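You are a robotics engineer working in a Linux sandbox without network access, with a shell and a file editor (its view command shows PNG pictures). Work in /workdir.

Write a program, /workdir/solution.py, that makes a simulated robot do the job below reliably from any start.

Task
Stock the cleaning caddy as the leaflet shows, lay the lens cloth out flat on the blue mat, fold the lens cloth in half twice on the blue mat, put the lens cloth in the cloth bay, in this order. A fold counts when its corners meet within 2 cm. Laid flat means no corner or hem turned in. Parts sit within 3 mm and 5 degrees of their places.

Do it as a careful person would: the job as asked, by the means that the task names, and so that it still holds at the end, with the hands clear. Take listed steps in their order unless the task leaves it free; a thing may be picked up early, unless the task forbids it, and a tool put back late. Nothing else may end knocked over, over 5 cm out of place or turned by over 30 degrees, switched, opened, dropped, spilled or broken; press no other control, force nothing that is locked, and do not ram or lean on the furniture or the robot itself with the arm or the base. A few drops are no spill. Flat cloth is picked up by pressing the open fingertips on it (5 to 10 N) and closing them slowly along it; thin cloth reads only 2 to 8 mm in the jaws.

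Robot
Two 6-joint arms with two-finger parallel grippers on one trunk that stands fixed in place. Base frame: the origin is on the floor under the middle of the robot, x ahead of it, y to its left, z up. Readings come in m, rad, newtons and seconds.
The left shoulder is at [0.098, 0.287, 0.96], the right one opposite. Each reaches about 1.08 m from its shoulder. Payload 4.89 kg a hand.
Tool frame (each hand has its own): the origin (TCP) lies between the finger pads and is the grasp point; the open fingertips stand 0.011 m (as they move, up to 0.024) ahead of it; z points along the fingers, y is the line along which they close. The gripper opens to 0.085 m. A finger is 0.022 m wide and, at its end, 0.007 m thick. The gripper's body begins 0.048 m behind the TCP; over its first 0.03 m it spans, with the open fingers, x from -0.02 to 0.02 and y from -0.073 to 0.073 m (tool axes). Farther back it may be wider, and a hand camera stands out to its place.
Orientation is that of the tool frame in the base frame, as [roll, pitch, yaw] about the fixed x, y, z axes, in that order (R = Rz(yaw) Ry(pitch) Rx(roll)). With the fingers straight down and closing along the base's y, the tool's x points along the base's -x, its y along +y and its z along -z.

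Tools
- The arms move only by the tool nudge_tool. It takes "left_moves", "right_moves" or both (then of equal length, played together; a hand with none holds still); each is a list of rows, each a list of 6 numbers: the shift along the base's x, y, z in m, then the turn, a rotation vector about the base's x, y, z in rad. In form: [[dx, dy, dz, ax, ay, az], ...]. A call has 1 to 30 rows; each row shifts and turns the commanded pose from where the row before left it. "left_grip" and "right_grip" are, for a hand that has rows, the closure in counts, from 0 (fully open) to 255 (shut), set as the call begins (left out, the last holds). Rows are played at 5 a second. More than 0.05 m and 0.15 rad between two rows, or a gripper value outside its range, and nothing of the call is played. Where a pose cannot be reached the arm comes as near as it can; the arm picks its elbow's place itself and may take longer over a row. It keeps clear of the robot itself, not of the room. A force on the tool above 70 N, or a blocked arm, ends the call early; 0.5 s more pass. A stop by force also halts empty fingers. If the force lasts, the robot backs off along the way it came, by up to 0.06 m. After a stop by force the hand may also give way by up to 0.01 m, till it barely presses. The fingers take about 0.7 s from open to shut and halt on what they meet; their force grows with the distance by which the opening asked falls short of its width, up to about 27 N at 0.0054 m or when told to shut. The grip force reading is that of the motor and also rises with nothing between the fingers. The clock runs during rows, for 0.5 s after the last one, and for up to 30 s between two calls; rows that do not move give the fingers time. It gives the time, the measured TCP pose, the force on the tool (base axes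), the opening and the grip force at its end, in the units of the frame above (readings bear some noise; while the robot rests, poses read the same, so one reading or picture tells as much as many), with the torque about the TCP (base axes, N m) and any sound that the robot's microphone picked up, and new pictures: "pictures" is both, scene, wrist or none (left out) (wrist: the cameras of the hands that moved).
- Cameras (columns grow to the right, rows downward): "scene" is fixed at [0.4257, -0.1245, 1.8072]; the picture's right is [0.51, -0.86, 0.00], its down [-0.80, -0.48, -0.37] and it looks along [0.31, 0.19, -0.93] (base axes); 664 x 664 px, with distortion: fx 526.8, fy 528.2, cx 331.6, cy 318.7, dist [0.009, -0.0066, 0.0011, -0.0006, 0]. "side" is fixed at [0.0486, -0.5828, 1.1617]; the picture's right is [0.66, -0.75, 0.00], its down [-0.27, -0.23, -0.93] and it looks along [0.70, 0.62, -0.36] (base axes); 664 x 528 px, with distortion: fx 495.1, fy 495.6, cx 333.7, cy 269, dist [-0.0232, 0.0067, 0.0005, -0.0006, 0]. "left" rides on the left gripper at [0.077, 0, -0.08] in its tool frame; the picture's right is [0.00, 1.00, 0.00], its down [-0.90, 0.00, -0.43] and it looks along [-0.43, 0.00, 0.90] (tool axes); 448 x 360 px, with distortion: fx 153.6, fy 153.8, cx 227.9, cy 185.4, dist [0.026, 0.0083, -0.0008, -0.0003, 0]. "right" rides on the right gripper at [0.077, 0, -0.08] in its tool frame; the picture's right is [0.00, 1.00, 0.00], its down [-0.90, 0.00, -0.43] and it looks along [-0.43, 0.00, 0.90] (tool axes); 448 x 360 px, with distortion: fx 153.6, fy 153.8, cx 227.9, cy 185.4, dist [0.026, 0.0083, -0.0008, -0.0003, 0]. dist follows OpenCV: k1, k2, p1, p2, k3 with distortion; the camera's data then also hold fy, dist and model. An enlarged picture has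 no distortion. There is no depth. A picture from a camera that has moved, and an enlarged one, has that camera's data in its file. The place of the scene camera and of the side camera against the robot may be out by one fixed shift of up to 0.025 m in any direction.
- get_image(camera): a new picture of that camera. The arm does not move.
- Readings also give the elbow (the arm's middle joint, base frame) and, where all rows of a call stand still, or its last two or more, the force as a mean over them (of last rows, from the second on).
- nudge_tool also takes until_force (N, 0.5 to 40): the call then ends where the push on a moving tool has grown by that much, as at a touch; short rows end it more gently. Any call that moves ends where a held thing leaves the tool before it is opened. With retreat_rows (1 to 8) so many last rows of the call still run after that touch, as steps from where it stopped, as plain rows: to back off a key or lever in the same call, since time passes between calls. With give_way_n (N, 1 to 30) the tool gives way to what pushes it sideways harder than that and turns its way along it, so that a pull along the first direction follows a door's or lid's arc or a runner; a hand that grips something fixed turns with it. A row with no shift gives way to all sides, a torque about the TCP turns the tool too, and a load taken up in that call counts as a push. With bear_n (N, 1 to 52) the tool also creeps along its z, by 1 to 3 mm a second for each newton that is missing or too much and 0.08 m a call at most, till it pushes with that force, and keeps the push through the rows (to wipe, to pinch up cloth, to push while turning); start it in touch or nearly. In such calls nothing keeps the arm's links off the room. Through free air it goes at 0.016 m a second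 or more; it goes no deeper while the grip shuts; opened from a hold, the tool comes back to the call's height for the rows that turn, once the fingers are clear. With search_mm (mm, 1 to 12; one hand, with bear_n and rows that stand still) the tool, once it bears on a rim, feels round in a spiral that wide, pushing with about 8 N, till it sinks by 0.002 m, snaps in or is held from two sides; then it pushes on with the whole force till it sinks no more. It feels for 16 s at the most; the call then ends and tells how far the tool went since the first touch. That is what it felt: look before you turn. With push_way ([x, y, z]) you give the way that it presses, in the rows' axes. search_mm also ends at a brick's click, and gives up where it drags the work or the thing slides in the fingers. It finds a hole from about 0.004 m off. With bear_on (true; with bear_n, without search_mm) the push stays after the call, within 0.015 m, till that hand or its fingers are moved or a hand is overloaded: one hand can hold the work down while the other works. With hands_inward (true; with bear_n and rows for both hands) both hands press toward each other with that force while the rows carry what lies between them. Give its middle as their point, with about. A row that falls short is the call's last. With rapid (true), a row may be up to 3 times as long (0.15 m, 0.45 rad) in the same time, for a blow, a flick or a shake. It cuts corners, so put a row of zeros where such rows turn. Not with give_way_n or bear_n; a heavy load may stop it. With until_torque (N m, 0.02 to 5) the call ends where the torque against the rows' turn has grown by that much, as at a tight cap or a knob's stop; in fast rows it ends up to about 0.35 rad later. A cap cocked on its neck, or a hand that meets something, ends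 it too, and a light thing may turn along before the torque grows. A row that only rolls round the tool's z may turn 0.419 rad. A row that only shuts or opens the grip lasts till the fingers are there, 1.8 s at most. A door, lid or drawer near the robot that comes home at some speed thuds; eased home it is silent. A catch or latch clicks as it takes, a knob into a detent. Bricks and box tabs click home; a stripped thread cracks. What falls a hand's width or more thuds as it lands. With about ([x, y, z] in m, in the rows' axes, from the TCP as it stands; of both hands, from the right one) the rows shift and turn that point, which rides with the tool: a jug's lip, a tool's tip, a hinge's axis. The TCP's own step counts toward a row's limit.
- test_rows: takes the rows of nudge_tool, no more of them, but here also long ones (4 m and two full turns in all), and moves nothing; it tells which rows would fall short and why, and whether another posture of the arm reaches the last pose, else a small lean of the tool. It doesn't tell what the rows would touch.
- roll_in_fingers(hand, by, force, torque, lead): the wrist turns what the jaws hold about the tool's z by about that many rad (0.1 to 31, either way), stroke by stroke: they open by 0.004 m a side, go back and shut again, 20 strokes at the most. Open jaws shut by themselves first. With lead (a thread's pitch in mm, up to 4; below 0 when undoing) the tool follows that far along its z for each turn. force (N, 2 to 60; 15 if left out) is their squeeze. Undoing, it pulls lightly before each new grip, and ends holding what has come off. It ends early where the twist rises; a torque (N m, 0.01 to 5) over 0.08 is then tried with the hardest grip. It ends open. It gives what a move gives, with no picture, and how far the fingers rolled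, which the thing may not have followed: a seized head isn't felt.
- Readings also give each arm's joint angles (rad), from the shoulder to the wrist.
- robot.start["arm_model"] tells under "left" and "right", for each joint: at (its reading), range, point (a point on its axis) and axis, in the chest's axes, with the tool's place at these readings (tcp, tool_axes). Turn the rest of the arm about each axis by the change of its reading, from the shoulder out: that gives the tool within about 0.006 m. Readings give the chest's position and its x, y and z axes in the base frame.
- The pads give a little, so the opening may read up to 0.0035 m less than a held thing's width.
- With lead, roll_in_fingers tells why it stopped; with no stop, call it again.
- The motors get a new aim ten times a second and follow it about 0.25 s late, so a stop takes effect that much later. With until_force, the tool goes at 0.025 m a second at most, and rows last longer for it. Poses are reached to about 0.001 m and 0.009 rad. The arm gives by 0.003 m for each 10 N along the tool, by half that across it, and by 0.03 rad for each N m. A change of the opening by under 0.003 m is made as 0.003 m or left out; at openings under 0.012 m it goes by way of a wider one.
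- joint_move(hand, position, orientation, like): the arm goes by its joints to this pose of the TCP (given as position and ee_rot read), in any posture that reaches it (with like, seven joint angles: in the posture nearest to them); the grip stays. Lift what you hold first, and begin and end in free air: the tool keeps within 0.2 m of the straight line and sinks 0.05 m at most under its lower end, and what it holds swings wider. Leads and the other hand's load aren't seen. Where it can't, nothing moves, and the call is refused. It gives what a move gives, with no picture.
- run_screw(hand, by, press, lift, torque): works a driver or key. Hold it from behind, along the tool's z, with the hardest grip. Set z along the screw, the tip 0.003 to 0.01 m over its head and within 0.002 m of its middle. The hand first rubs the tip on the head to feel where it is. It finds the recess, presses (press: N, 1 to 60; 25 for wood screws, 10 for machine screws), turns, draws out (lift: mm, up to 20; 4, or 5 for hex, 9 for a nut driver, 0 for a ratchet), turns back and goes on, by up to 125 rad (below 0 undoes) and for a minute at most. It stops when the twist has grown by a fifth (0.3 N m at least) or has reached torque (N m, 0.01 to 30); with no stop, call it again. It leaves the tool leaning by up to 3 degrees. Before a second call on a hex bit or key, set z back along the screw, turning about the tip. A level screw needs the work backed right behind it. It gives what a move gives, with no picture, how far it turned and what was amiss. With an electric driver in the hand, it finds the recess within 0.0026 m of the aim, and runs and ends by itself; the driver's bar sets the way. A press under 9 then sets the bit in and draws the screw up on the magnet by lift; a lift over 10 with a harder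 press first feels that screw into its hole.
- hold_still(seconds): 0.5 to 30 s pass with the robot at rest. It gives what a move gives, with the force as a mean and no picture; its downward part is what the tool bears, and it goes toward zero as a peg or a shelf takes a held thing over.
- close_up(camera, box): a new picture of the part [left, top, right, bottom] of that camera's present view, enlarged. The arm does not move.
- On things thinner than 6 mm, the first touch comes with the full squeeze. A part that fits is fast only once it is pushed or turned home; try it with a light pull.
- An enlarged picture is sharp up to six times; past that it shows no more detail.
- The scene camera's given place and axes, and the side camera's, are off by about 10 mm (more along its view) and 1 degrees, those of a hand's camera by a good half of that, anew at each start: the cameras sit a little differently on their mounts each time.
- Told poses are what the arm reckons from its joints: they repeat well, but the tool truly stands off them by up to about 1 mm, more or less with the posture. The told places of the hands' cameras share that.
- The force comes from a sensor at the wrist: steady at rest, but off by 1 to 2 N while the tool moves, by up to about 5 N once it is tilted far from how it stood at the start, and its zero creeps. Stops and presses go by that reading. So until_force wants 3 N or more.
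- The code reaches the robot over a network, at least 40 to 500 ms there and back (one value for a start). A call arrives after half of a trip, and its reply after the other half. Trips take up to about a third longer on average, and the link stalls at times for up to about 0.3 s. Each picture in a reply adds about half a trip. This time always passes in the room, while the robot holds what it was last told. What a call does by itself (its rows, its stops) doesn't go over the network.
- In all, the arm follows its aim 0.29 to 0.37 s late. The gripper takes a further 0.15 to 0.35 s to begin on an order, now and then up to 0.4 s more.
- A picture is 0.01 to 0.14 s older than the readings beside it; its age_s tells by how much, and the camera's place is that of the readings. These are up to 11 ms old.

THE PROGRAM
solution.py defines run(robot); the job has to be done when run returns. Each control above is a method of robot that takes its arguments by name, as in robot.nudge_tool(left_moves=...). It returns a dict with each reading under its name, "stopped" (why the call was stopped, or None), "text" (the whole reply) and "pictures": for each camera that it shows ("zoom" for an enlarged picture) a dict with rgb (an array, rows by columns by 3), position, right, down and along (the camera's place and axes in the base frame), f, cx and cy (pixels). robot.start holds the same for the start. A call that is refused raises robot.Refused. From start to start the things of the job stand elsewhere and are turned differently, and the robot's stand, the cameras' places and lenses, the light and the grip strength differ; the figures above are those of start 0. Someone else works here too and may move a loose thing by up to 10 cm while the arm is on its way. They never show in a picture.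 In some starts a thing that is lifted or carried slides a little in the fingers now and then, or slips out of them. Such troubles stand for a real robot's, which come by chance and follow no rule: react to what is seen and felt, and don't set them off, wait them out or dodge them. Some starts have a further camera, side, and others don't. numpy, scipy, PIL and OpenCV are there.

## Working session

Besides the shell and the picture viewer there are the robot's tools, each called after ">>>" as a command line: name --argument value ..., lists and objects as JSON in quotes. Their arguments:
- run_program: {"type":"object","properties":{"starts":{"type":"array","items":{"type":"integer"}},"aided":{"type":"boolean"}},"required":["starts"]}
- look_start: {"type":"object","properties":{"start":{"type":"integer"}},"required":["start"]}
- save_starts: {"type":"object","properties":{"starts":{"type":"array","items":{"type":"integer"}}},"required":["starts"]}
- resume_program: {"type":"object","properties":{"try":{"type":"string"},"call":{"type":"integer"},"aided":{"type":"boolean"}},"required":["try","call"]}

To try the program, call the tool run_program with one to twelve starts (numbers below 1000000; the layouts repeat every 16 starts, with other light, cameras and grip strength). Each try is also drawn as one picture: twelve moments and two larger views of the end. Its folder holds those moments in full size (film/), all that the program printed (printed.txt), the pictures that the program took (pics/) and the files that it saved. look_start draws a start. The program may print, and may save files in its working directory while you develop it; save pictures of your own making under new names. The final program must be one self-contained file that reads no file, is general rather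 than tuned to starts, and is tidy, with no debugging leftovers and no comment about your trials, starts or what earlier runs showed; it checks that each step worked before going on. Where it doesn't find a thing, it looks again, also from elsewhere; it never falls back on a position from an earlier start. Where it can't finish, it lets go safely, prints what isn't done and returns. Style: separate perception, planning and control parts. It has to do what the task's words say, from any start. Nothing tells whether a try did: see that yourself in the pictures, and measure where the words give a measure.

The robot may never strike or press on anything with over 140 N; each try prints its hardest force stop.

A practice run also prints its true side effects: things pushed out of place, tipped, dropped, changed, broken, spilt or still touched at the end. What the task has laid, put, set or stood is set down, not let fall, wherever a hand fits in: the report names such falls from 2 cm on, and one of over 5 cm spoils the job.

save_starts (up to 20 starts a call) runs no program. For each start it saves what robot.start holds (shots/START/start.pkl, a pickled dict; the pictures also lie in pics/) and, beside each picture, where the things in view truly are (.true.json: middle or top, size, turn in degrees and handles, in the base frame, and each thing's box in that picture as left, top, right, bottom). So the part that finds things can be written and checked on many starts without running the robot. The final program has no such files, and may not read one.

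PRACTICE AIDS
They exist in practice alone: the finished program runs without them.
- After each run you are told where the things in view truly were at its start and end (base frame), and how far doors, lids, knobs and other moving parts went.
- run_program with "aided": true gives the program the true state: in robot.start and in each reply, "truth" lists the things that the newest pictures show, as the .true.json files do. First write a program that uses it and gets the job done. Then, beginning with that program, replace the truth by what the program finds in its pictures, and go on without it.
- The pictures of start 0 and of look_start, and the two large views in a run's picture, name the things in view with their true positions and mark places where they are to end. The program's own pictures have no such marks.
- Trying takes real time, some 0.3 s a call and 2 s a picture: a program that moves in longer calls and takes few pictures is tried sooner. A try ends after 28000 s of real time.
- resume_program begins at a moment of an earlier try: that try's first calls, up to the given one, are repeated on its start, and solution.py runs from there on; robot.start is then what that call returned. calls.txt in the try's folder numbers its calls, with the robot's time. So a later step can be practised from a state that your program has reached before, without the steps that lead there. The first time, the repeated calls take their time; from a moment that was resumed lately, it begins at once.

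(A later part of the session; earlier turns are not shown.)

>>> run_program --starts '[1,2,6,7,13,16,17,18,19,20,21,22]' --aided true

```text
start 1: the program ran to its end; ended at 257 s after 160 calls; force stops 0; side effects: none; picture: runs/023_start1/film.png
truly, at the start (base frame, m): cleaning caddy middle [0.748, -0.5, 0.755], turned 2.0 degrees; lens cleaner bottle middle [0.803, 0.126, 0.786], turned 124.0 degrees; rinse bottle middle [0.762, 0.287, 0.786], turned 41.0 degrees; air blower middle [0.738, 0.406, 0.801], turned -100.0 degrees; swab tube middle [0.842, 0.359, 0.782], turned -139.0 degrees; lens brush middle [0.694, 0.305, 0.787], turned 165.0 degrees; loupe middle [0.661, 0.241, 0.767], turned -180.0 degrees; lens tissue pack middle [0.66, 0.157, 0.776], turned -102.0 degrees; lens cloth middle [0.906, 0.209, 0.747], its own corners [[0.894, 0.301, 0.756], [0.889, 0.083, 0.741], [0.914, 0.247, 0.744], [0.916, 0.154, 0.757]], 35% lying open; blue mat top [0.818, -0.125, 0.742], turned -90.0 degrees; cloth bay top [0.75, -0.566, 0.744], turned 2.0 degrees
truly, at the end (base frame, m): cleaning caddy middle [0.765, -0.565, 0.755], turned 1.0 degrees; lens cleaner bottle middle [0.697, -0.432, 0.791], turned 120.0 degrees; rinse bottle middle [0.763, -0.431, 0.791], turned 44.0 degrees; air blower middle [0.827, -0.433, 0.807], turned -97.0 degrees; swab tube middle [0.692, -0.494, 0.788], turned -141.0 degrees; lens brush middle [0.74, -0.494, 0.793], turned 161.0 degrees; loupe middle [0.792, -0.493, 0.773], turned -176.0 degrees; lens tissue pack middle [0.843, -0.499, 0.782], turned -88.0 degrees; lens cloth middle [0.906, 0.209, 0.747], its own corners [[0.894, 0.301, 0.756], [0.889, 0.083, 0.741], [0.914, 0.247, 0.744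], [0.916, 0.154, 0.757]], 35% lying open; blue mat top [0.818, -0.125, 0.742], turned -90.0 degrees; cloth bay top [0.766, -0.631, 0.744], turned 1.0 degrees

start 2: the program ran to its end; ended at 280 s after 189 calls; force stops 0; side effects: none; picture: runs/023_start2/film.png
truly, at the start (base frame, m): cleaning caddy middle [0.825, -0.462, 0.755], turned 7.0 degrees; lens cleaner bottle middle [0.737, 0.232, 0.786], turned -125.0 degrees; rinse bottle middle [0.705, 0.131, 0.787], turned -165.0 degrees; air blower middle [0.877, 0.423, 0.801], turned 94.0 degrees; swab tube middle [0.677, 0.19, 0.782], turned 110.0 degrees; lens brush middle [0.914, 0.489, 0.787], turned 180.0 degrees; loupe middle [0.718, 0.394, 0.767], turned -62.0 degrees; lens tissue pack middle [0.818, 0.272, 0.776], turned 48.0 degrees; lens cloth middle [0.956, 0.259, 0.747], its own corners [[0.944, 0.351, 0.756], [0.939, 0.133, 0.741], [0.964, 0.297, 0.744], [0.966, 0.204, 0.757]], 35% lying open; blue mat top [0.868, -0.075, 0.742], turned -90.0 degrees; cloth bay top [0.834, -0.528, 0.744], turned 7.0 degrees
truly, at the end (base frame, m): cleaning caddy middle [0.815, -0.513, 0.755], turned 1.0 degrees; lens cleaner bottle middle [0.747, -0.38, 0.791], turned -126.0 degrees; rinse bottle middle [0.814, -0.379, 0.791], turned -163.0 degrees; air blower middle [0.877, -0.38, 0.807], turned 91.0 degrees; swab tube middle [0.743, -0.441, 0.788], turned 109.0 degrees; lens brush middle [0.791, -0.441, 0.793], turned -178.0 degrees; loupe middle [0.842, -0.441, 0.773], turned -58.0 degrees; lens tissue pack middle [0.893, -0.447, 0.782], turned 91.0 degrees; lens cloth middle [0.956, 0.259, 0.747], its own corners [[0.944, 0.351, 0.756], [0.939, 0.133, 0.741], [0.964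, 0.297, 0.744], [0.966, 0.204, 0.757]], 35% lying open; blue mat top [0.868, -0.075, 0.742], turned -90.0 degrees; cloth bay top [0.816, -0.579, 0.744], turned 1.0 degrees

start 6: the program ran to its end; ended at 323 s after 183 calls; force stops 0; side effects: none; picture: runs/023_start6/film.png
truly, at the start (base frame, m): cleaning caddy middle [0.843, -0.274, 0.756], turned -172.0 degrees; lens cleaner bottle middle [0.772, 0.504, 0.786], turned 102.0 degrees; rinse bottle middle [0.64, 0.395, 0.786], turned 120.0 degrees; air blower middle [0.745, 0.399, 0.801], turned -9.0 degrees; swab tube middle [0.64, 0.33, 0.782], turned -84.0 degrees; lens brush middle [0.651, 0.464, 0.787], turned 94.0 degrees; loupe middle [0.705, 0.258, 0.767], turned -180.0 degrees; lens tissue pack middle [0.627, 0.246, 0.776], turned 33.0 degrees; lens cloth middle [0.907, 0.359, 0.747], its own corners [[0.894, 0.451, 0.756], [0.889, 0.233, 0.741], [0.914, 0.397, 0.744], [0.916, 0.304, 0.757]], 35% lying open; blue mat top [0.818, 0.025, 0.742], turned -90.0 degrees; cloth bay top [0.834, -0.209, 0.746], turned -172.0 degrees
truly, at the end (base frame, m): cleaning caddy middle [0.766, -0.414, 0.755], turned 1.0 degrees; lens cleaner bottle middle [0.698, -0.28, 0.791], turned 102.0 degrees; rinse bottle middle [0.764, -0.28, 0.791], turned 136.0 degrees; air blower middle [0.828, -0.281, 0.807], turned -6.0 degrees; swab tube middle [0.693, -0.344, 0.788], turned -84.0 degrees; lens brush middle [0.741, -0.342, 0.793], turned 98.0 degrees; loupe middle [0.793, -0.341, 0.773], turned -155.0 degrees; lens tissue pack middle [0.843, -0.347, 0.782], turned 91.0 degrees; lens cloth middle [0.907, 0.359, 0.747], its own corners [[0.894, 0.451, 0.756], [0.889, 0.233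, 0.741], [0.914, 0.397, 0.744], [0.916, 0.304, 0.757]], 35% lying open; blue mat top [0.818, 0.025, 0.742], turned -90.0 degrees; cloth bay top [0.767, -0.48, 0.744], turned 1.0 degrees

start 7: the program ran to its end; ended at 196 s after 142 calls; force stops 0; side effects: none; picture: runs/023_start7/film.png
truly, at the start (base frame, m): cleaning caddy middle [0.915, -0.357, 0.757], turned 169.0 degrees; lens cleaner bottle middle [0.714, 0.214, 0.786], turned 21.0 degrees; rinse bottle middle [0.835, 0.273, 0.786], turned -78.0 degrees; air blower middle [0.77, 0.35, 0.801], turned 89.0 degrees; swab tube middle [0.784, 0.2, 0.782], turned -33.0 degrees; lens brush middle [0.663, 0.001, 0.787], turned 158.0 degrees; loupe middle [0.761, 0.423, 0.767], turned 106.0 degrees; lens tissue pack middle [0.781, 0.121, 0.776], turned 124.0 degrees; lens cloth middle [0.956, 0.209, 0.747], its own corners [[0.944, 0.301, 0.756], [0.939, 0.083, 0.741], [0.964, 0.247, 0.744], [0.966, 0.154, 0.757]], 35% lying open; blue mat top [0.868, -0.125, 0.742], turned -90.0 degrees; cloth bay top [0.928, -0.292, 0.746], turned 169.0 degrees
truly, at the end (base frame, m): cleaning caddy middle [0.799, -0.127, 0.757], turned -6.0 degrees; lens cleaner bottle middle [0.746, 0.013, 0.793], turned 22.0 degrees; rinse bottle middle [0.812, 0.006, 0.793], turned -81.0 degrees; air blower middle [0.874, -0.003, 0.809], turned 89.0 degrees; swab tube middle [0.734, -0.049, 0.79], turned -35.0 degrees; lens brush middle [0.783, -0.053, 0.795], turned 157.0 degrees; loupe middle [0.833, -0.059, 0.775], turned 103.0 degrees; lens tissue pack middle [0.781, 0.121, 0.776], turned 124.0 degrees; lens cloth middle [0.956, 0.209, 0.747], its own corners [[0.944, 0.301, 0.756], [0.939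, 0.083, 0.741], [0.964, 0.247, 0.744], [0.966, 0.154, 0.757]], 35% lying open; blue mat top [0.868, -0.125, 0.742], turned -90.0 degrees; cloth bay top [0.792, -0.193, 0.746], turned -6.0 degrees

start 13: the program ran to its end; ended at 317 s after 165 calls; force stops 0; side effects: none; picture: runs/023_start13/film.png
truly, at the start (base frame, m): cleaning caddy middle [0.843, -0.288, 0.757], turned -151.0 degrees; lens cleaner bottle middle [0.678, 0.263, 0.786], turned -14.0 degrees; rinse bottle middle [0.657, 0.201, 0.786], turned 150.0 degrees; air blower middle [0.857, 0.455, 0.801], turned 11.0 degrees; swab tube middle [0.782, 0.26, 0.782], turned -53.0 degrees; lens brush middle [0.817, 0.16, 0.787], turned -98.0 degrees; loupe middle [0.723, 0.409, 0.767], turned -57.0 degrees; lens tissue pack middle [0.736, 0.174, 0.776], turned 180.0 degrees; lens cloth middle [0.887, 0.239, 0.747], its own corners [[0.874, 0.336, 0.756], [0.871, 0.108, 0.743], [0.895, 0.278, 0.744], [0.896, 0.183, 0.757]], 34% lying open; blue mat top [0.818, -0.075, 0.742], turned -90.0 degrees; cloth bay top [0.811, -0.23, 0.746], turned -151.0 degrees
truly, at the end (base frame, m): cleaning caddy middle [0.766, -0.515, 0.755], turned 1.0 degrees; lens cleaner bottle middle [0.698, -0.382, 0.791], turned -17.0 degrees; rinse bottle middle [0.765, -0.381, 0.791], turned -173.0 degrees; air blower middle [0.828, -0.382, 0.807], turned 13.0 degrees; swab tube middle [0.693, -0.444, 0.788], turned -53.0 degrees; lens brush middle [0.741, -0.444, 0.793], turned -88.0 degrees; loupe middle [0.793, -0.443, 0.773], turned -58.0 degrees; lens tissue pack middle [0.844, -0.449, 0.782], turned -89.0 degrees; lens cloth middle [0.887, 0.238, 0.747], its own corners [[0.874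, 0.336, 0.756], [0.873, 0.108, 0.743], [0.895, 0.278, 0.744], [0.895, 0.183, 0.757]], 35% lying open; blue mat top [0.818, -0.075, 0.742], turned -90.0 degrees; cloth bay top [0.766, -0.581, 0.744], turned 1.0 degrees

start 16: the program ran to its end; ended at 347 s after 191 calls; force stops 0; side effects: none; picture: runs/023_start16/film.png
truly, at the start (base frame, m): cleaning caddy middle [0.836, -0.302, 0.756], turned -15.0 degrees; lens cleaner bottle middle [0.793, 0.25, 0.786], turned 87.0 degrees; rinse bottle middle [0.762, 0.351, 0.786], turned 49.0 degrees; air blower middle [0.714, 0.223, 0.801], turned 127.0 degrees; swab tube middle [0.655, 0.355, 0.782], turned 132.0 degrees; lens brush middle [0.679, 0.546, 0.787], turned -170.0 degrees; loupe middle [0.78, 0.508, 0.767], turned 140.0 degrees; lens tissue pack middle [0.764, 0.445, 0.776], turned -10.0 degrees; lens cloth middle [0.885, 0.273, 0.747], its own corners [[0.877, 0.367, 0.756], [0.86, 0.147, 0.743], [0.894, 0.31, 0.744], [0.891, 0.218, 0.756]], 35% lying open; blue mat top [0.818, -0.025, 0.742], turned -90.0 degrees; cloth bay top [0.819, -0.366, 0.745], turned -15.0 degrees
truly, at the end (base frame, m): cleaning caddy middle [0.708, -0.066, 0.757], turned 0.0 degrees; lens cleaner bottle middle [0.888, 0.449, 0.758], turned 92.0 degrees; rinse bottle middle [0.762, 0.351, 0.786], turned 49.0 degrees; air blower middle [0.712, 0.223, 0.801], turned 125.0 degrees; swab tube middle [0.655, 0.355, 0.782], turned 132.0 degrees; lens brush middle [0.679, 0.546, 0.787], turned -170.0 degrees; loupe middle [0.78, 0.508, 0.767], turned 140.0 degrees; lens tissue pack middle [0.764, 0.445, 0.776], turned -10.0 degrees; lens cloth middle [0.881, 0.269, 0.747], its own corners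 [[0.863, 0.356, 0.753], [0.867, 0.148, 0.75], [0.892, 0.307, 0.744], [0.886, 0.214, 0.757]], 37% lying open; blue mat top [0.818, -0.025, 0.742], turned -90.0 degrees; cloth bay top [0.708, -0.132, 0.746], turned 0.0 degrees

start 17: the program ran to its end; ended at 21 s after 21 calls; force stops 0; side effects: none; picture: runs/023_start17/film.png
truly, at the start (base frame, m): cleaning caddy middle [0.748, -0.5, 0.755], turned 2.0 degrees; lens cleaner bottle middle [0.803, 0.126, 0.786], turned 124.0 degrees; rinse bottle middle [0.762, 0.287, 0.786], turned 41.0 degrees; air blower middle [0.738, 0.406, 0.801], turned -100.0 degrees; swab tube middle [0.842, 0.359, 0.782], turned -139.0 degrees; lens brush middle [0.694, 0.305, 0.787], turned 165.0 degrees; loupe middle [0.661, 0.241, 0.767], turned -180.0 degrees; lens tissue pack middle [0.66, 0.157, 0.776], turned -102.0 degrees; lens cloth middle [0.906, 0.209, 0.747], its own corners [[0.894, 0.301, 0.756], [0.889, 0.083, 0.741], [0.914, 0.247, 0.744], [0.916, 0.154, 0.757]], 35% lying open; blue mat top [0.818, -0.125, 0.742], turned -90.0 degrees; cloth bay top [0.75, -0.566, 0.744], turned 2.0 degrees
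truly, at the end (base frame, m): cleaning caddy middle [0.748, -0.5, 0.755], turned 2.0 degrees; lens cleaner bottle middle [0.803, 0.126, 0.786], turned 124.0 degrees; rinse bottle middle [0.762, 0.287, 0.786], turned 41.0 degrees; air blower middle [0.738, 0.406, 0.801], turned -100.0 degrees; swab tube middle [0.842, 0.359, 0.782], turned -139.0 degrees; lens brush middle [0.694, 0.305, 0.787], turned 165.0 degrees; loupe middle [0.661, 0.241, 0.767], turned -180.0 degrees; lens tissue pack middle [0.66, 0.157, 0.776], turned -102.0 degrees; lens cloth middle [0.906, 0.209, 0.747], its own corners [[0.894, 0.301, 0.756], [0.889, 0.083, 0.741], [0.914, 0.247, 0.744], [0.916, 0.154, 0.757]], 35% lying open; blue mat top [0.818, -0.125, 0.742], turned -90.0 degrees; cloth bay top [0.75, -0.566, 0.744], turned 2.0 degrees

start 18: the program ran to its end; ended at 20 s after 21 calls; force stops 0; side effects: none; picture: runs/023_start18/film.png
truly, at the start (base frame, m): cleaning caddy middle [0.825, -0.462, 0.755], turned 7.0 degrees; lens cleaner bottle middle [0.737, 0.232, 0.786], turned -125.0 degrees; rinse bottle middle [0.705, 0.131, 0.787], turned -165.0 degrees; air blower middle [0.877, 0.423, 0.801], turned 94.0 degrees; swab tube middle [0.677, 0.19, 0.782], turned 110.0 degrees; lens brush middle [0.914, 0.489, 0.787], turned 180.0 degrees; loupe middle [0.718, 0.394, 0.767], turned -62.0 degrees; lens tissue pack middle [0.818, 0.272, 0.776], turned 48.0 degrees; lens cloth middle [0.956, 0.259, 0.747], its own corners [[0.944, 0.351, 0.756], [0.939, 0.133, 0.741], [0.964, 0.297, 0.744], [0.966, 0.204, 0.757]], 35% lying open; blue mat top [0.868, -0.075, 0.742], turned -90.0 degrees; cloth bay top [0.834, -0.528, 0.744], turned 7.0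 degrees
truly, at the end (base frame, m): cleaning caddy middle [0.825, -0.462, 0.755], turned 7.0 degrees; lens cleaner bottle middle [0.737, 0.232, 0.786], turned -125.0 degrees; rinse bottle middle [0.705, 0.131, 0.787], turned -165.0 degrees; air blower middle [0.877, 0.423, 0.801], turned 94.0 degrees; swab tube middle [0.677, 0.19, 0.782], turned 110.0 degrees; lens brush middle [0.914, 0.489, 0.787], turned 180.0 degrees; loupe middle [0.718, 0.394, 0.767], turned -62.0 degrees; lens tissue pack middle [0.818, 0.272, 0.776], turned 48.0 degrees; lens cloth middle [0.956, 0.259, 0.747], its own corners [[0.944, 0.351, 0.756], [0.939, 0.133, 0.741], [0.964, 0.297, 0.744], [0.966, 0.204, 0.757]], 35% lying open; blue mat top [0.868, -0.075, 0.742], turned -90.0 degrees; cloth bay top [0.834, -0.528, 0.744], turned 7.0 degrees

start 19: the program ran to its end; ended at 24 s after 21 calls; force stops 0; side effects: none; picture: runs/023_start19/film.png
truly, at the start (base frame, m): cleaning caddy middle [0.934, -0.315, 0.757], turned 166.0 degrees; lens cleaner bottle middle [0.828, 0.141, 0.786], turned -151.0 degrees; rinse bottle middle [0.694, 0.27, 0.786], turned 1.0 degrees; air blower middle [0.764, 0.269, 0.801], turned -110.0 degrees; swab tube middle [0.788, 0.378, 0.782], turned 87.0 degrees; lens brush middle [0.679, 0.149, 0.787], turned 100.0 degrees; loupe middle [0.702, 0.395, 0.767], turned -155.0 degrees; lens tissue pack middle [0.75, 0.144, 0.776], turned 6.0 degrees; lens cloth middle [0.969, 0.25, 0.747], its own corners [[0.96, 0.342, 0.756], [0.947, 0.125, 0.742], [0.979, 0.288, 0.744], [0.977, 0.195, 0.757]], 35% lying open; blue mat top [0.868, -0.125, 0.742], turned -90.0 degrees; cloth bay top [0.95, -0.251, 0.747], turned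 166.0 degrees
truly, at the end (base frame, m): cleaning caddy middle [0.934, -0.315, 0.757], turned 166.0 degrees; lens cleaner bottle middle [0.828, 0.141, 0.786], turned -151.0 degrees; rinse bottle middle [0.694, 0.27, 0.786], turned 1.0 degrees; air blower middle [0.764, 0.269, 0.801], turned -110.0 degrees; swab tube middle [0.788, 0.378, 0.782], turned 87.0 degrees; lens brush middle [0.679, 0.149, 0.787], turned 100.0 degrees; loupe middle [0.702, 0.395, 0.767], turned -155.0 degrees; lens tissue pack middle [0.75, 0.144, 0.776], turned 6.0 degrees; lens cloth middle [0.969, 0.25, 0.747], its own corners [[0.96, 0.342, 0.756], [0.947, 0.125, 0.742], [0.979, 0.288, 0.744], [0.977, 0.195, 0.757]], 35% lying open; blue mat top [0.868, -0.125, 0.742], turned -90.0 degrees; cloth bay top [0.95, -0.251, 0.747], turned 166.0 degrees

start 20: the program ran to its end; ended at 19 s after 21 calls; force stops 0; side effects: none; picture: runs/023_start20/film.png
truly, at the start (base frame, m): cleaning caddy middle [0.833, -0.379, 0.756], turned -70.0 degrees; lens cleaner bottle middle [0.802, 0.173, 0.786], turned 117.0 degrees; rinse bottle middle [0.692, 0.273, 0.786], turned 37.0 degrees; air blower middle [0.818, 0.427, 0.801], turned -68.0 degrees; swab tube middle [0.656, 0.445, 0.782], turned -152.0 degrees; lens brush middle [0.659, 0.169, 0.787], turned 160.0 degrees; loupe middle [0.727, 0.434, 0.767], turned 180.0 degrees; lens tissue pack middle [0.77, 0.244, 0.776], turned 6.0 degrees; lens cloth middle [0.906, 0.259, 0.747], its own corners [[0.894, 0.351, 0.756], [0.889, 0.133, 0.741], [0.914, 0.297, 0.744], [0.916, 0.204, 0.757]], 35% lying open; blue mat top [0.818, -0.075, 0.742], turned -90.0 degrees; cloth bay top [0.771, -0.402, 0.745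], turned -70.0 degrees
truly, at the end (base frame, m): cleaning caddy middle [0.833, -0.379, 0.756], turned -70.0 degrees; lens cleaner bottle middle [0.802, 0.173, 0.786], turned 117.0 degrees; rinse bottle middle [0.692, 0.273, 0.786], turned 37.0 degrees; air blower middle [0.818, 0.427, 0.801], turned -68.0 degrees; swab tube middle [0.656, 0.445, 0.782], turned -152.0 degrees; lens brush middle [0.659, 0.169, 0.787], turned 160.0 degrees; loupe middle [0.727, 0.434, 0.767], turned 180.0 degrees; lens tissue pack middle [0.77, 0.244, 0.776], turned 6.0 degrees; lens cloth middle [0.906, 0.259, 0.747], its own corners [[0.894, 0.351, 0.756], [0.889, 0.133, 0.741], [0.914, 0.297, 0.744], [0.916, 0.204, 0.757]], 35% lying open; blue mat top [0.818, -0.075, 0.742], turned -90.0 degrees; cloth bay top [0.771, -0.402, 0.745], turned -70.0 degrees

start 21: the program ran to its end; ended at 127 s after 80 calls; force stops 0; side effects: none; picture: runs/023_start21/film.png
truly, at the start (base frame, m): cleaning caddy middle [0.792, -0.235, 0.757], turned 150.0 degrees; lens cleaner bottle middle [0.787, 0.214, 0.786], turned 135.0 degrees; rinse bottle middle [0.674, 0.153, 0.786], turned -128.0 degrees; air blower middle [0.704, 0.36, 0.801], turned 109.0 degrees; swab tube middle [0.721, 0.241, 0.782], turned -17.0 degrees; lens brush middle [0.623, 0.247, 0.787], turned -171.0 degrees; loupe middle [0.835, 0.475, 0.767], turned 164.0 degrees; lens tissue pack middle [0.782, 0.373, 0.776], turned 177.0 degrees; lens cloth middle [0.906, 0.259, 0.747], its own corners [[0.894, 0.351, 0.756], [0.889, 0.133, 0.741], [0.914, 0.297, 0.744], [0.916, 0.204, 0.757]], 35% lying open; blue mat top [0.818, -0.075, 0.742], turned -90.0 degrees; cloth bay top [0.825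, -0.177, 0.747], turned 150.0 degrees
truly, at the end (base frame, m): cleaning caddy middle [0.709, -0.217, 0.757], turned 0.0 degrees; lens cleaner bottle middle [0.787, 0.214, 0.786], turned 135.0 degrees; rinse bottle middle [0.674, 0.153, 0.786], turned -128.0 degrees; air blower middle [0.771, -0.085, 0.809], turned 177.0 degrees; swab tube middle [0.721, 0.241, 0.782], turned -17.0 degrees; lens brush middle [0.623, 0.247, 0.787], turned -171.0 degrees; loupe middle [0.835, 0.475, 0.767], turned 164.0 degrees; lens tissue pack middle [0.782, 0.373, 0.776], turned 177.0 degrees; lens cloth middle [0.906, 0.259, 0.747], its own corners [[0.894, 0.351, 0.756], [0.889, 0.133, 0.741], [0.914, 0.297, 0.744], [0.916, 0.204, 0.757]], 35% lying open; blue mat top [0.818, -0.075, 0.742], turned -90.0 degrees; cloth bay top [0.71, -0.283, 0.746], turned 0.0 degrees; leaflet middle [1.141, -0.012, 0.873], turned -85.0 degrees

start 22: the program ran to its end; ended at 21 s after 21 calls; force stops 0; side effects: none; picture: runs/023_start22/film.png
truly, at the start (base frame, m): cleaning caddy middle [0.843, -0.274, 0.756], turned -172.0 degrees; lens cleaner bottle middle [0.772, 0.504, 0.786], turned 102.0 degrees; rinse bottle middle [0.64, 0.395, 0.786], turned 120.0 degrees; air blower middle [0.745, 0.399, 0.801], turned -9.0 degrees; swab tube middle [0.64, 0.33, 0.782], turned -84.0 degrees; lens brush middle [0.651, 0.464, 0.787], turned 94.0 degrees; loupe middle [0.705, 0.258, 0.767], turned -180.0 degrees; lens tissue pack middle [0.627, 0.246, 0.776], turned 33.0 degrees; lens cloth middle [0.907, 0.359, 0.747], its own corners [[0.894, 0.451, 0.756], [0.889, 0.233, 0.741], [0.914, 0.397, 0.744], [0.916, 0.304, 0.757]], 35% lying open; blue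 mat top [0.818, 0.025, 0.742], turned -90.0 degrees; cloth bay top [0.834, -0.209, 0.746], turned -172.0 degrees
truly, at the end (base frame, m): cleaning caddy middle [0.843, -0.274, 0.756], turned -172.0 degrees; lens cleaner bottle middle [0.772, 0.504, 0.786], turned 102.0 degrees; rinse bottle middle [0.64, 0.395, 0.786], turned 120.0 degrees; air blower middle [0.745, 0.399, 0.801], turned -9.0 degrees; swab tube middle [0.64, 0.33, 0.782], turned -84.0 degrees; lens brush middle [0.651, 0.464, 0.787], turned 94.0 degrees; loupe middle [0.705, 0.258, 0.767], turned -180.0 degrees; lens tissue pack middle [0.627, 0.246, 0.776], turned 33.0 degrees; lens cloth middle [0.907, 0.359, 0.747], its own corners [[0.894, 0.451, 0.756], [0.889, 0.233, 0.741], [0.914, 0.397, 0.744], [0.916, 0.304, 0.757]], 35% lying open; blue mat top [0.818, 0.025, 0.742], turned -90.0 degrees; cloth bay top [0.834, -0.209, 0.746], turned -172.0 degrees
```

```bash
cd /workdir; f(){ grep -v "found\|the force on the tool changed\|  plan\|wrist caddy" runs/$1/log.txt | cut -c1-${2:-150}; }; f 023_start13 | head -70; echo ====; f 023_start2 | grep -v "seen\|way\|grip"; tail -3 runs/023_start7/log.txt
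```

```text
[ 0.8189 -0.0756 -0.0015  0.7424] [0.818, -0.075, 0.742]
lifted [-0.2  0.3 -6.5] [-0.06, 0.15, 0.0] [43.8, 27]
dragged [-0.1 -0.1 -6. ] [-0.02, -0.24, 0.0] 0.0227 [61.1, 29]
[35 70] after drag caddy 0.99 [ 0.7093 -0.0958 -0.0092] top 0.7739 err [0.3 0.2] -0.5 [ 0.7089 -0.0955 -0.0015]
[37 77] seen air blower 0.83 [0.4 0.2 0.4] tilt 0
  grip 0.0076 0.007 25.6 [-0.1  0.7  0.1] [0.0005 0.0003 0.0003]
  way [18, 18, 18, 34, 34, 34, 34, 34, 34, 34, 34, 34, 34, 34, 34]
[42 86]   held 0.3 deg [0. 0. 0.] air blower 0.93 [ 0.9 -0.2  0.2] tilt 0
  way [34, 51, 51, 51, 51, 51]
[44 90]   held 0.3 deg [0. 0. 0.] air blower 0.92 [ 0.7 -0.5  0.1] tilt 0
  depth left [ 0.0004 -0.0003 -0.    ] [0.  0.5 0.5]
[48 96]   held 0.4 deg [0. 0. 0.] air blower 0.94 [ 0.7 -0.4  0.3] tilt 0
[51 101]   seated True air blower 0.87 [0.2 0.4 0.3] tilt 0
[53 105] seen rinse bottle 0.74 [ 0.1 -0.2 -0.1] tilt 0
  grip 0.036 0.036 24.8 [-0.2  0.5  0.5] [-0.0002  0.      0.0002]
  way [18, 27, 37]
[58 112]   held 0.0 deg [0. 0. 0.] rinse bottle 0.77 [-0.2  0.   0.6] tilt 0
  way [27, 27, 27, 50, 50, 50, 50]
[60 116]   held 0.3 deg [0. 0. 0.] rinse bottle 0.73 [ 0.1 -0.2 -0.2] tilt 0
  depth left [0.0002 0.     0.0004] [-0.3  0.6  1.3]
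[64 122]   held 0.3 deg [0. 0. 0.] rinse bottle 0.65 [ 0.5 -0.4 -0.2] tilt 0
[67 127]   seated True rinse bottle 0.35 [ 1.4 -0.5  0.4] tilt 0
[69 131] seen lens cleaner bottle 0.74 [ 0.5  0.6 -0.1] tilt 0
  grip 0.036 0.036 25.4 [0.2 0.4 0.6] [-0.0002 -0.0001 -0.0001]
  way [18, 27, 27, 27, 18, 20]
[74 140]   held 0.3 deg [0. 0. 0.] lens cleaner bottle 0.82 [-0.1  0.1  0.1] tilt 0
  way [20, 23, 50, 50, 50, 50]
[76 144]   held 0.0 deg [0. 0. 0.] lens cleaner bottle 0.76 [0.6 0.1 0.1] tilt 0
  depth left [-0.0006  0.0002 -0.0001] [0.  0.3 0.8]
[80 150]   held 0.1 deg [0. 0. 0.] lens cleaner bottle 0.74 [ 0.4  0.6 -0.4] tilt 0
[83 155]   seated True lens cleaner bottle 0.65 [0.7 0.6 0.8] tilt 0
[85 159] seen loupe 0.83 [0.5 0.5 0.9] tilt 0
  grip 0.0317 0.032 26.3 [-0.6  0.8  2.6] [ 0.     -0.0005  0.0006]
  way [18, 18, 18, 18, 18, 18, 18, 18, 27, 37, 45, 45]
[90 168]   held 0.3 deg [0. 0. 0.] loupe 0.85 [0.1 1.1 0.4] tilt 0
  way [90, 90]
[92 171]   held 0.2 deg [0. 0. 0.] loupe 0.88 [0.1 0.3 0.3] tilt 0
  way [90, 90, 20, 27, 27, 50, 50, 50, 34, 41, 50, 50, 50, 50, 50, 50]
[94 178]   held 0.3 deg [0. 0. 0.] loupe 0.77 [0.5 1.  1.4] tilt 0
  depth left [-0.0004  0.0001  0.0006] [0.1 0.6 0.2]
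[98 184]   held 11.2 deg [-0.005  0.     0.001] loupe 0.70 [ 2.5  4.7 -0.2] tilt 0
[101 188]   seated True loupe 0.65 [1.  0.6 0.9] tilt 0
[103 192] seen lens brush 0.68 [0.6 0.2 0.4] tilt 0
  grip 0.0238 0.024 25.8 [0.1 0.9 0.1] [ 0.     -0.0002 -0.0002]
  way [34, 34]
[108 200]   held 0.2 deg [0. 0. 0.] lens brush 0.89 [ 0.6 -0.3  0.6] tilt 0
  way [29, 29, 20, 43, 100, 116, 116, 116, 116, 100, 67]
[110 205]   held 0.2 deg [0. 0. 0.] lens brush 0.85 [-0.1  0.2  0.5] tilt 0
  depth left [-0.0003 -0.0003 -0.0001] [0.2 0.6 0.6]
[114 211]   held 9.2 deg [-0.002  0.    -0.002] lens brush 0.77 [2.3 1.4 2. ] tilt 0
[117 216]   seated True lens brush 0.62 [ 0.2 -0.5  0.4] tilt 0
[119 220] seen swab tube 0.85 [0.2 0.4 0.4] tilt 0
  grip 0.0302 0.031 25.8 [0.1 0.9 0.2] [-0.0001 -0.0003  0.0002]
  way [18, 18, 18, 35, 35, 35]
[124 229]   held 0.1 deg [0. 0. 0.] swab tube 0.89 [ 0.8 -0.2  0.8] tilt 0
  way [20, 20, 20, 20, 62, 116, 116, 116, 116, 116, 73]
[126 234]   held 0.3 deg [0. 0. 0.] swab tube 0.87 [ 1.3  0.1 -0.1] tilt 1
  depth left [ 0.0002  0.0002 -0.0005] [0.2 0.6 0.6]
[130 240]   held 0.4 deg [0. 0. 0.] swab tube 0.74 [0.8 0.7 0.4] tilt 1
[133 244]   seated True swab tube 0.61 [ 0.2 -0.3  0.9] tilt 0
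[135 248] seen lens tissue pack 0.86 [0.7 0.7 0.4] tilt 0
  grip 0.0216 0.022 25.2 [-0.2  0.8  0. ] [ 0.0002 -0.0003 -0.    ]
  way [18, 18, 20]
[140 255]   held 0.4 deg [0. 0. 0.] lens tissue pack 0.83 [0.6 0.3 0.4] tilt 0
  way [20, 33, 33, 34, 34, 34, 33, 37, 51, 51, 51, 51]
[142 260]   held 0.1 deg [0. 0. 0.] lens tissue pack 0.62 [0.  0.8 0.9] tilt 0
  depth left [ 0.      0.     -0.0003] [0.  1.1 1.6]
[146 266]   held 8.3 deg [-0.004  0.     0.002] lens tissue pack 0.70 [ 0.1  5.2 -1.9] tilt 0
[149 270]   seated True lens tissue pack 0.74 [0.6 0.9 0.6] tilt 0
lifted [-0.9  3.1 -1.2] [0.02, 0.03, 0.05] [288.3, 158]
====
[ 0.8687 -0.0745 -0.0023  0.7422] [0.868, -0.075, 0.742]
lifted [-0.3 -0.1 -0.1] [0.01, -0.03, -0.02] [28.7, 27]
dragged [-1.4 -0.2 -4.6] [-0.01, 0.05, -0.03] 0.0228 [31.0, 28]
[34 38] after drag caddy 0.98 [ 0.8201 -0.44    0.1143] top 0.7720 err [-0.9  1. ] -0.5 [ 0.7586 -0.0942 -0.0023]
lifted [-1.7  0.2  1.8] [-0.01, -0.18, -0.11] [47.6, 40]
dragged [-3.7 -1.1 -2. ] [-0.09, 0.08, -0.17] 0.0228 [49.1, 41]
[47 56] after drag caddy 0.98 [ 0.8165 -0.4372  0.0837] top 0.7721 err [-0.5  0.8] -0.2 [ 0.7586 -0.0942 -0.0023]
lifted [-0.1 -0.2 -6.4] [-0.04, -0.2, -0.02] [66.2, 53]
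dragged [-0.1 -1.  -6.3] [0.07, -0.22, -0.01] 0.0228 [80.7, 54]
[60 88] after drag caddy 0.99 [ 0.7591 -0.0941  0.0053] top 0.7738 err [0.1 0.9] 0.3 [ 0.7586 -0.0942 -0.0023]
[67 99]   held 0.3 deg [0. 0. 0.] air blower 0.97 [ 1.  -0.2  0.2] tilt 0
[69 102]   held 0.2 deg [0. 0. 0.] air blower 0.95 [ 0.3  0.5 -0. ] tilt 0
  depth left [ 0.0004 -0.0003  0.0005] [ 0.3 -0.4  1. ]
[73 106]   held 0.2 deg [0. 0. 0.] air blower 0.95 [0.8 0.5 0.3] tilt 0
[76 109]   seated True air blower 0.83 [ 0.4  0.5 -0.2] tilt 0
[83 118]   held 0.6 deg [0. 0. 0.] rinse bottle 0.68 [-0.9  0.2 -0.8] tilt 2
  depth left [-0.0005 -0.0002  0.0203] [-2.6  0.   0.5]
   [87 130] stopped: stopped in row 3 (left hand): it sank and bears again, or is held from two sides; the commanded pose is now the measured one
  searched [-0.003  -0.0012 -0.001 ] [ 0.1  0.1 -0.3]
[88 130]   held 0.8 deg [0. 0. 0.] rinse bottle 0.58 [-0.3  0.4 -1.4] tilt 1
[91 134]   seated True rinse bottle 0.59 [ 0.5 -0.3  0.5] tilt 0
[98 142]   held 0.0 deg [0. 0. 0.] lens cleaner bottle 0.82 [0.7 0.4 0.9] tilt 0
[100 145]   held 0.4 deg [0. 0. 0.] lens cleaner bottle 0.79 [1.3 0.2 0.5] tilt 0
  depth left [ 0.0001 -0.0004 -0.0001] [-0.1  0.   1.4]
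[104 149]   held 0.1 deg [0. 0. 0.] lens cleaner bottle 0.74 [ 1.1 -0.1  0.8] tilt 0
[107 152]   seated True lens cleaner bottle 0.69 [0.7 0.4 0.8] tilt 0
[114 163]   held 0.3 deg [0. 0. 0.] loupe 0.83 [1.3 1.7 0.2] tilt 0
[116 167]   held 0.8 deg [0.    0.    0.004] loupe 0.89 [1.5 1.3 0.2] tilt 0
  depth left [0.0001 0.0001 0.0005] [0.3 0.1 0.7]
[120 171]   held 6.9 deg [-0.006  0.     0.007] loupe 0.74 [ 3.4  6.9 -2.7] tilt 0
[123 174]   seated True loupe 0.69 [0.9 1.4 0.9] tilt 0
[130 186]   held 0.4 deg [0. 0. 0.] lens brush 0.87 [ 0.6  0.  -0. ] tilt 1
[132 190]   held 0.2 deg [0. 0. 0.] lens brush 0.83 [0.1 0.1 0.1] tilt 0
  depth left [ 0.0003 -0.     -0.0002] [0.2 0.  0.5]
[136 194]   held 9.7 deg [-0.002  0.    -0.003] lens brush 0.80 [2.3 0.9 3. ] tilt 0
[139 197]   seated True lens brush 0.63 [-0.1  0.2  0.4] tilt 0
[146 206]   held 0.0 deg [0. 0. 0.] swab tube 0.87 [0.9 0.3 0.3] tilt 0
[148 208]   held 0.1 deg [0. 0. 0.] swab tube 0.88 [ 0.8  0.8 -0.2] tilt 0
[150 211]   held 0.3 deg [0. 0. 0.] swab tube 0.88 [0.5 1.1 0.8] tilt 0
  depth left [ 0.0004  0.0004 -0.0005] [ 0.4 -0.2  0.7]
[154 216]   held 0.2 deg [0. 0. 0.] swab tube 0.75 [1.3 0.9 0.1] tilt 0
[157 219]   seated True swab tube 0.64 [1.1 0.2 0.6] tilt 0
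[164 230]   held 0.4 deg [0. 0. 0.] lens tissue pack 0.71 [0.9 0.7 0.1] tilt 1
[166 233]   held 0.3 deg [0. 0. 0.] lens tissue pack 0.65 [-0.3  0.5  0.1] tilt 1
  depth left [-0.0002  0.0003  0.0002] [0.6 0.3 1. ]
[170 238]   held 33.9 deg [-0.018 -0.    -0.003] lens tissue pack 0.49 [ -0.1 -15.4   7.3] tilt 0
[173 241]   seated True lens tissue pack 0.56 [0.6 0.8 0.1] tilt 0
lifted [-0.7 -0.5 -3.4] [0.04, -0.36, 0.03] [254.6, 182]
dragged [-1.2  5.5 -3.4] [0.0, -0.05, 0.2] 0.0039 [272.2, 183]
[189 280] after drag caddy 0.85 [ 0.8144 -0.5118  0.0065] top 0.7723 err [-0.6  1.2] -0.6 [ 0.8177 -0.5144 -0.0023]
[139 193]   held 0.1 deg [0. 0. 0.] swab tube 0.73 [ 0.1 -0.1  0.1] tilt 0
[142 196]   seated True swab tube 0.53 [ 0.3 -0.   0.3] tilt 0
TROUBLE the lens tissue pack or its well is out of reach
```

```bash
cd /workdir && g(){ sed -n '/LAID/,$p' runs/$1/log.txt | grep -v "the force on the tool changed\|wrist caddy" | grep -v "found [^$2]" | cut -c1-170; }; g 023_start21 a; echo =====; g 023_start16 l | grep -v "found l[oe][un][ps].[bt ]" | head -50
```

```text
LAID {'name': 'air blower', 'centre': [0.746, 0.04, 0.766], 'size': [0.048, 0.048, 0.122], 'yaw': 139.0, 'tilt': 90, 'foot_top_z': [0.732, 0.8]}
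lifted [ 0.5 -0.2 -6.2] [0.17, 0.19, -0.05] [54.7, 40]
dragged [-0.1 -0.5 -6.1] [0.02, -0.21, -0.01] 0.0229 [64.5, 41]
[47 73] after drag caddy 0.97 [ 0.7099 -0.2166  0.0059] top 0.7732 err [0.9 0.4] 0.3 [ 0.7086 -0.2156 -0.0005]
[49 78] seen air blower 0.86 [ 1.3  0.7 -0.8] tilt 90
  plan -2.2957607006087324 0.6 None 0.03963215981706161
  grip 0.0476 0.048 27.7 [ 1.1 -0.4  0.1] [-0.0005  0.0005 -0.0003]
  set down Pose(position=array([0.743 , 0.0487, 0.7965]), yaw=np.float64(-2.3236035466636857), lean=array([ 0.7048, -0.6603, -0.    ]))
  way [-10, -3, 2, 7, 12, 16, 20, 22, 23, 24, 24, 24, 24, 22]
[55 91]   held 1.3 deg [-0.001 -0.    -0.002] air blower 0.45 [-0.8 -0.8  1.3] tilt 0
AGAIN air blower
[63 103] found air blower 0.80 [ 0.9 -0.4 -0.8] tilt 0
[65 109] seen air blower 0.85 [ 0.3 -0.6 -0.8] tilt 0
  plan -0.044447463086956296 0.24999999999999997 -0.042392071223973926 0.07590134356136126
  grip 0.0072 0.007 27.5 [-1.   0.1  0.1] [-0.0006  0.0005  0.0001]
  way [20, 20]
[71 116]   held 0.0 deg [0. 0. 0.] air blower 0.95 [ 0.   0.2 -0.9] tilt 0
  way [20, 20, 51, 52, 52, 52]
[73 119]   held 0.5 deg [0. 0. 0.] air blower 0.93 [-0.4 -0.4 -0.7] tilt 1
  depth left [ 0.0001  0.     -0.0011] [-0.5 -0.7  0.3]
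[77 123]   held 0.1 deg [0. 0. 0.] air blower 0.89 [-0.2  0.1 -1.1] tilt 0
[80 126]   seated True air blower 0.83 [-0.1 -0.3  0. ] tilt 0
=====
LAID {'name': 'lens cleaner bottle', 'centre': [0.777, 0.208, 0.758], 'size': [0.036, 0.036, 0.091], 'yaw': 47.0, 'tilt': 91, 'foot_top_z': [0.736, 0.78]}
lifted [-0.3  0.5 -5.8] [-0.21, -0.23, 0.0] [53.7, 40]
dragged [ 0.   0.5 -5.9] [-0.16, -0.19, 0.0] 0.0228 [65.7, 41]
[47 73] after drag caddy 0.99 [ 0.709  -0.0668 -0.0011] top 0.7742 err [ 1.  -0.8] -0.1 [ 0.7088 -0.0656  0.0025]
[49 78] seen lens cleaner bottle 0.84 [-0.3  0.6  0.7] tilt 91
  plan -0.6818764849308463 0.0 None 0.002307942901074251
  grip 0.0348 0.036 25.7 [-0.5  0.2  2.8] [0.0007 0.0003 0.0005]
  set down Pose(position=array([0.8925, 0.4498, 0.7651]), yaw=np.float64(0.03388379985355544), lean=array([-0.0002,  0.007 , -0.    ]))
  way [62, 62, 6, 6, 6, 6, 6, 6, 6, 6, 5, -9, -9]
[55 93]   held 89.9 deg [0. 0. 0.] lens cleaner bottle 0.79 [ 0.3 -0.7  0. ] tilt 91
AGAIN lens cleaner bottle
[63 103] found lens cleaner bottle 0.95 [-0.3  0.8  0.7] tilt 90
[65 111] seen lens cleaner bottle 0.83 [ 0.5 -0.1  0.7] tilt 90
  plan 0.028962874295350105 0.0 None 0.013918619988261008
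  grip 0.0348 0.036 25.3 [-0.2 -0.2 -0.2] [0.0006 0.0004 0.0003]
  set down Pose(position=array([0.8925, 0.4498, 0.7649]), yaw=np.float64(0.03519285158756008), lean=array([-0.0001,  0.003 , -0.    ]))
  way [-9, -9]
[71 122]   held 90.0 deg [0. 0. 0.] lens cleaner bottle 0.81 [ 0.3 -0.1  0.8] tilt 90
AGAIN lens cleaner bottle
[79 135] found lens cleaner bottle 0.95 [-0.6  0.1  0.7] tilt 90
[81 142] seen lens cleaner bottle 0.83 [ 0.3 -0.4  0.7] tilt 90
  plan 0.02942093753356606 0.0 None 0.013918619988260994
  grip 0.0352 0.036 26.1 [-0.9  0.4  0. ] [-0.     -0.0001  0.0004]
  set down Pose(position=array([0.8925, 0.4498, 0.765 ]), yaw=np.float64(0.038774169693214844), lean=array([ 0., -0.,  0.]))
  way [-9, -9]
[87 153]   held 89.8 deg [0. 0. 0.] lens cleaner bottle 0.85 [ 0.6 -0.4  1.4] tilt 90
AGAIN lens cleaner bottle
[95 163] found lens cleaner bottle 0.94 [-0.6  0.4  0.7] tilt 90
[97 172] seen lens cleaner bottle 0.84 [ 0.6 -0.2  0.7] tilt 90
  plan 0.029981212345900288 0.0 None 0.013918619988261008
  grip 0.0348 0.036 26.5 [-0.2  0.5  0.3] [ 0.0001 -0.0002  0.0005]
  set down Pose(position=array([0.8925, 0.4498, 0.7651]), yaw=np.float64(0.034629754008327296), lean=array([-0.,  0., -0.]))
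  way [-9, -9]
[103 184]   held 89.9 deg [0. 0. 0.] lens cleaner bottle 0.83 [ 1.1 -0.2  1.5] tilt 90
AGAIN lens cleaner bottle
[111 195] found lens cleaner bottle 0.93 [-0.4  0.8  0.7] tilt 90
[113 202] seen lens cleaner bottle 0.82 [0.3 0.1 0.7] tilt 90
  plan 0.030680025974994557 0.0 None 0.013918619988260994
  grip 0.0352 0.036 25.7 [ 0.  -0.4  0.2] [0.0001 0.0001 0.0002]
  set down Pose(position=array([0.8925, 0.4498, 0.7648]), yaw=np.float64(0.04004991071621705), lean=array([-0.0001,  0.002 , -0.    ]))
  way [-9, -9]
[119 213]   held 90.3 deg [0. 0. 0.] lens cleaner bottle 0.82 [-0.  -0.7  0.7] tilt 90
AGAIN lens cleaner bottle
[127 226] found lens cleaner bottle 0.92 [-0.8  0.2  0.7] tilt 90
[129 233] seen lens cleaner bottle 0.80 [ 0.1 -0.5  0.7] tilt 90
  plan 0.03543103851218998 0.0 None 0.013918619988261008
  grip 0.0352 0.036 26.3 [ 0.2 -0.4  0.8] [ 0.0002 -0.0002  0.0008]
  set down Pose(position=array([0.8925, 0.4498, 0.7654]), yaw=np.float64(0.03580841936603568), lean=array([-0.0002,  0.005 , -0.    ]))
  way [-9, -9]
[135 244]   held 89.9 deg [0. 0. 0.] lens cleaner bottle 0.85 [0.5 0.  1.4] tilt 90
```

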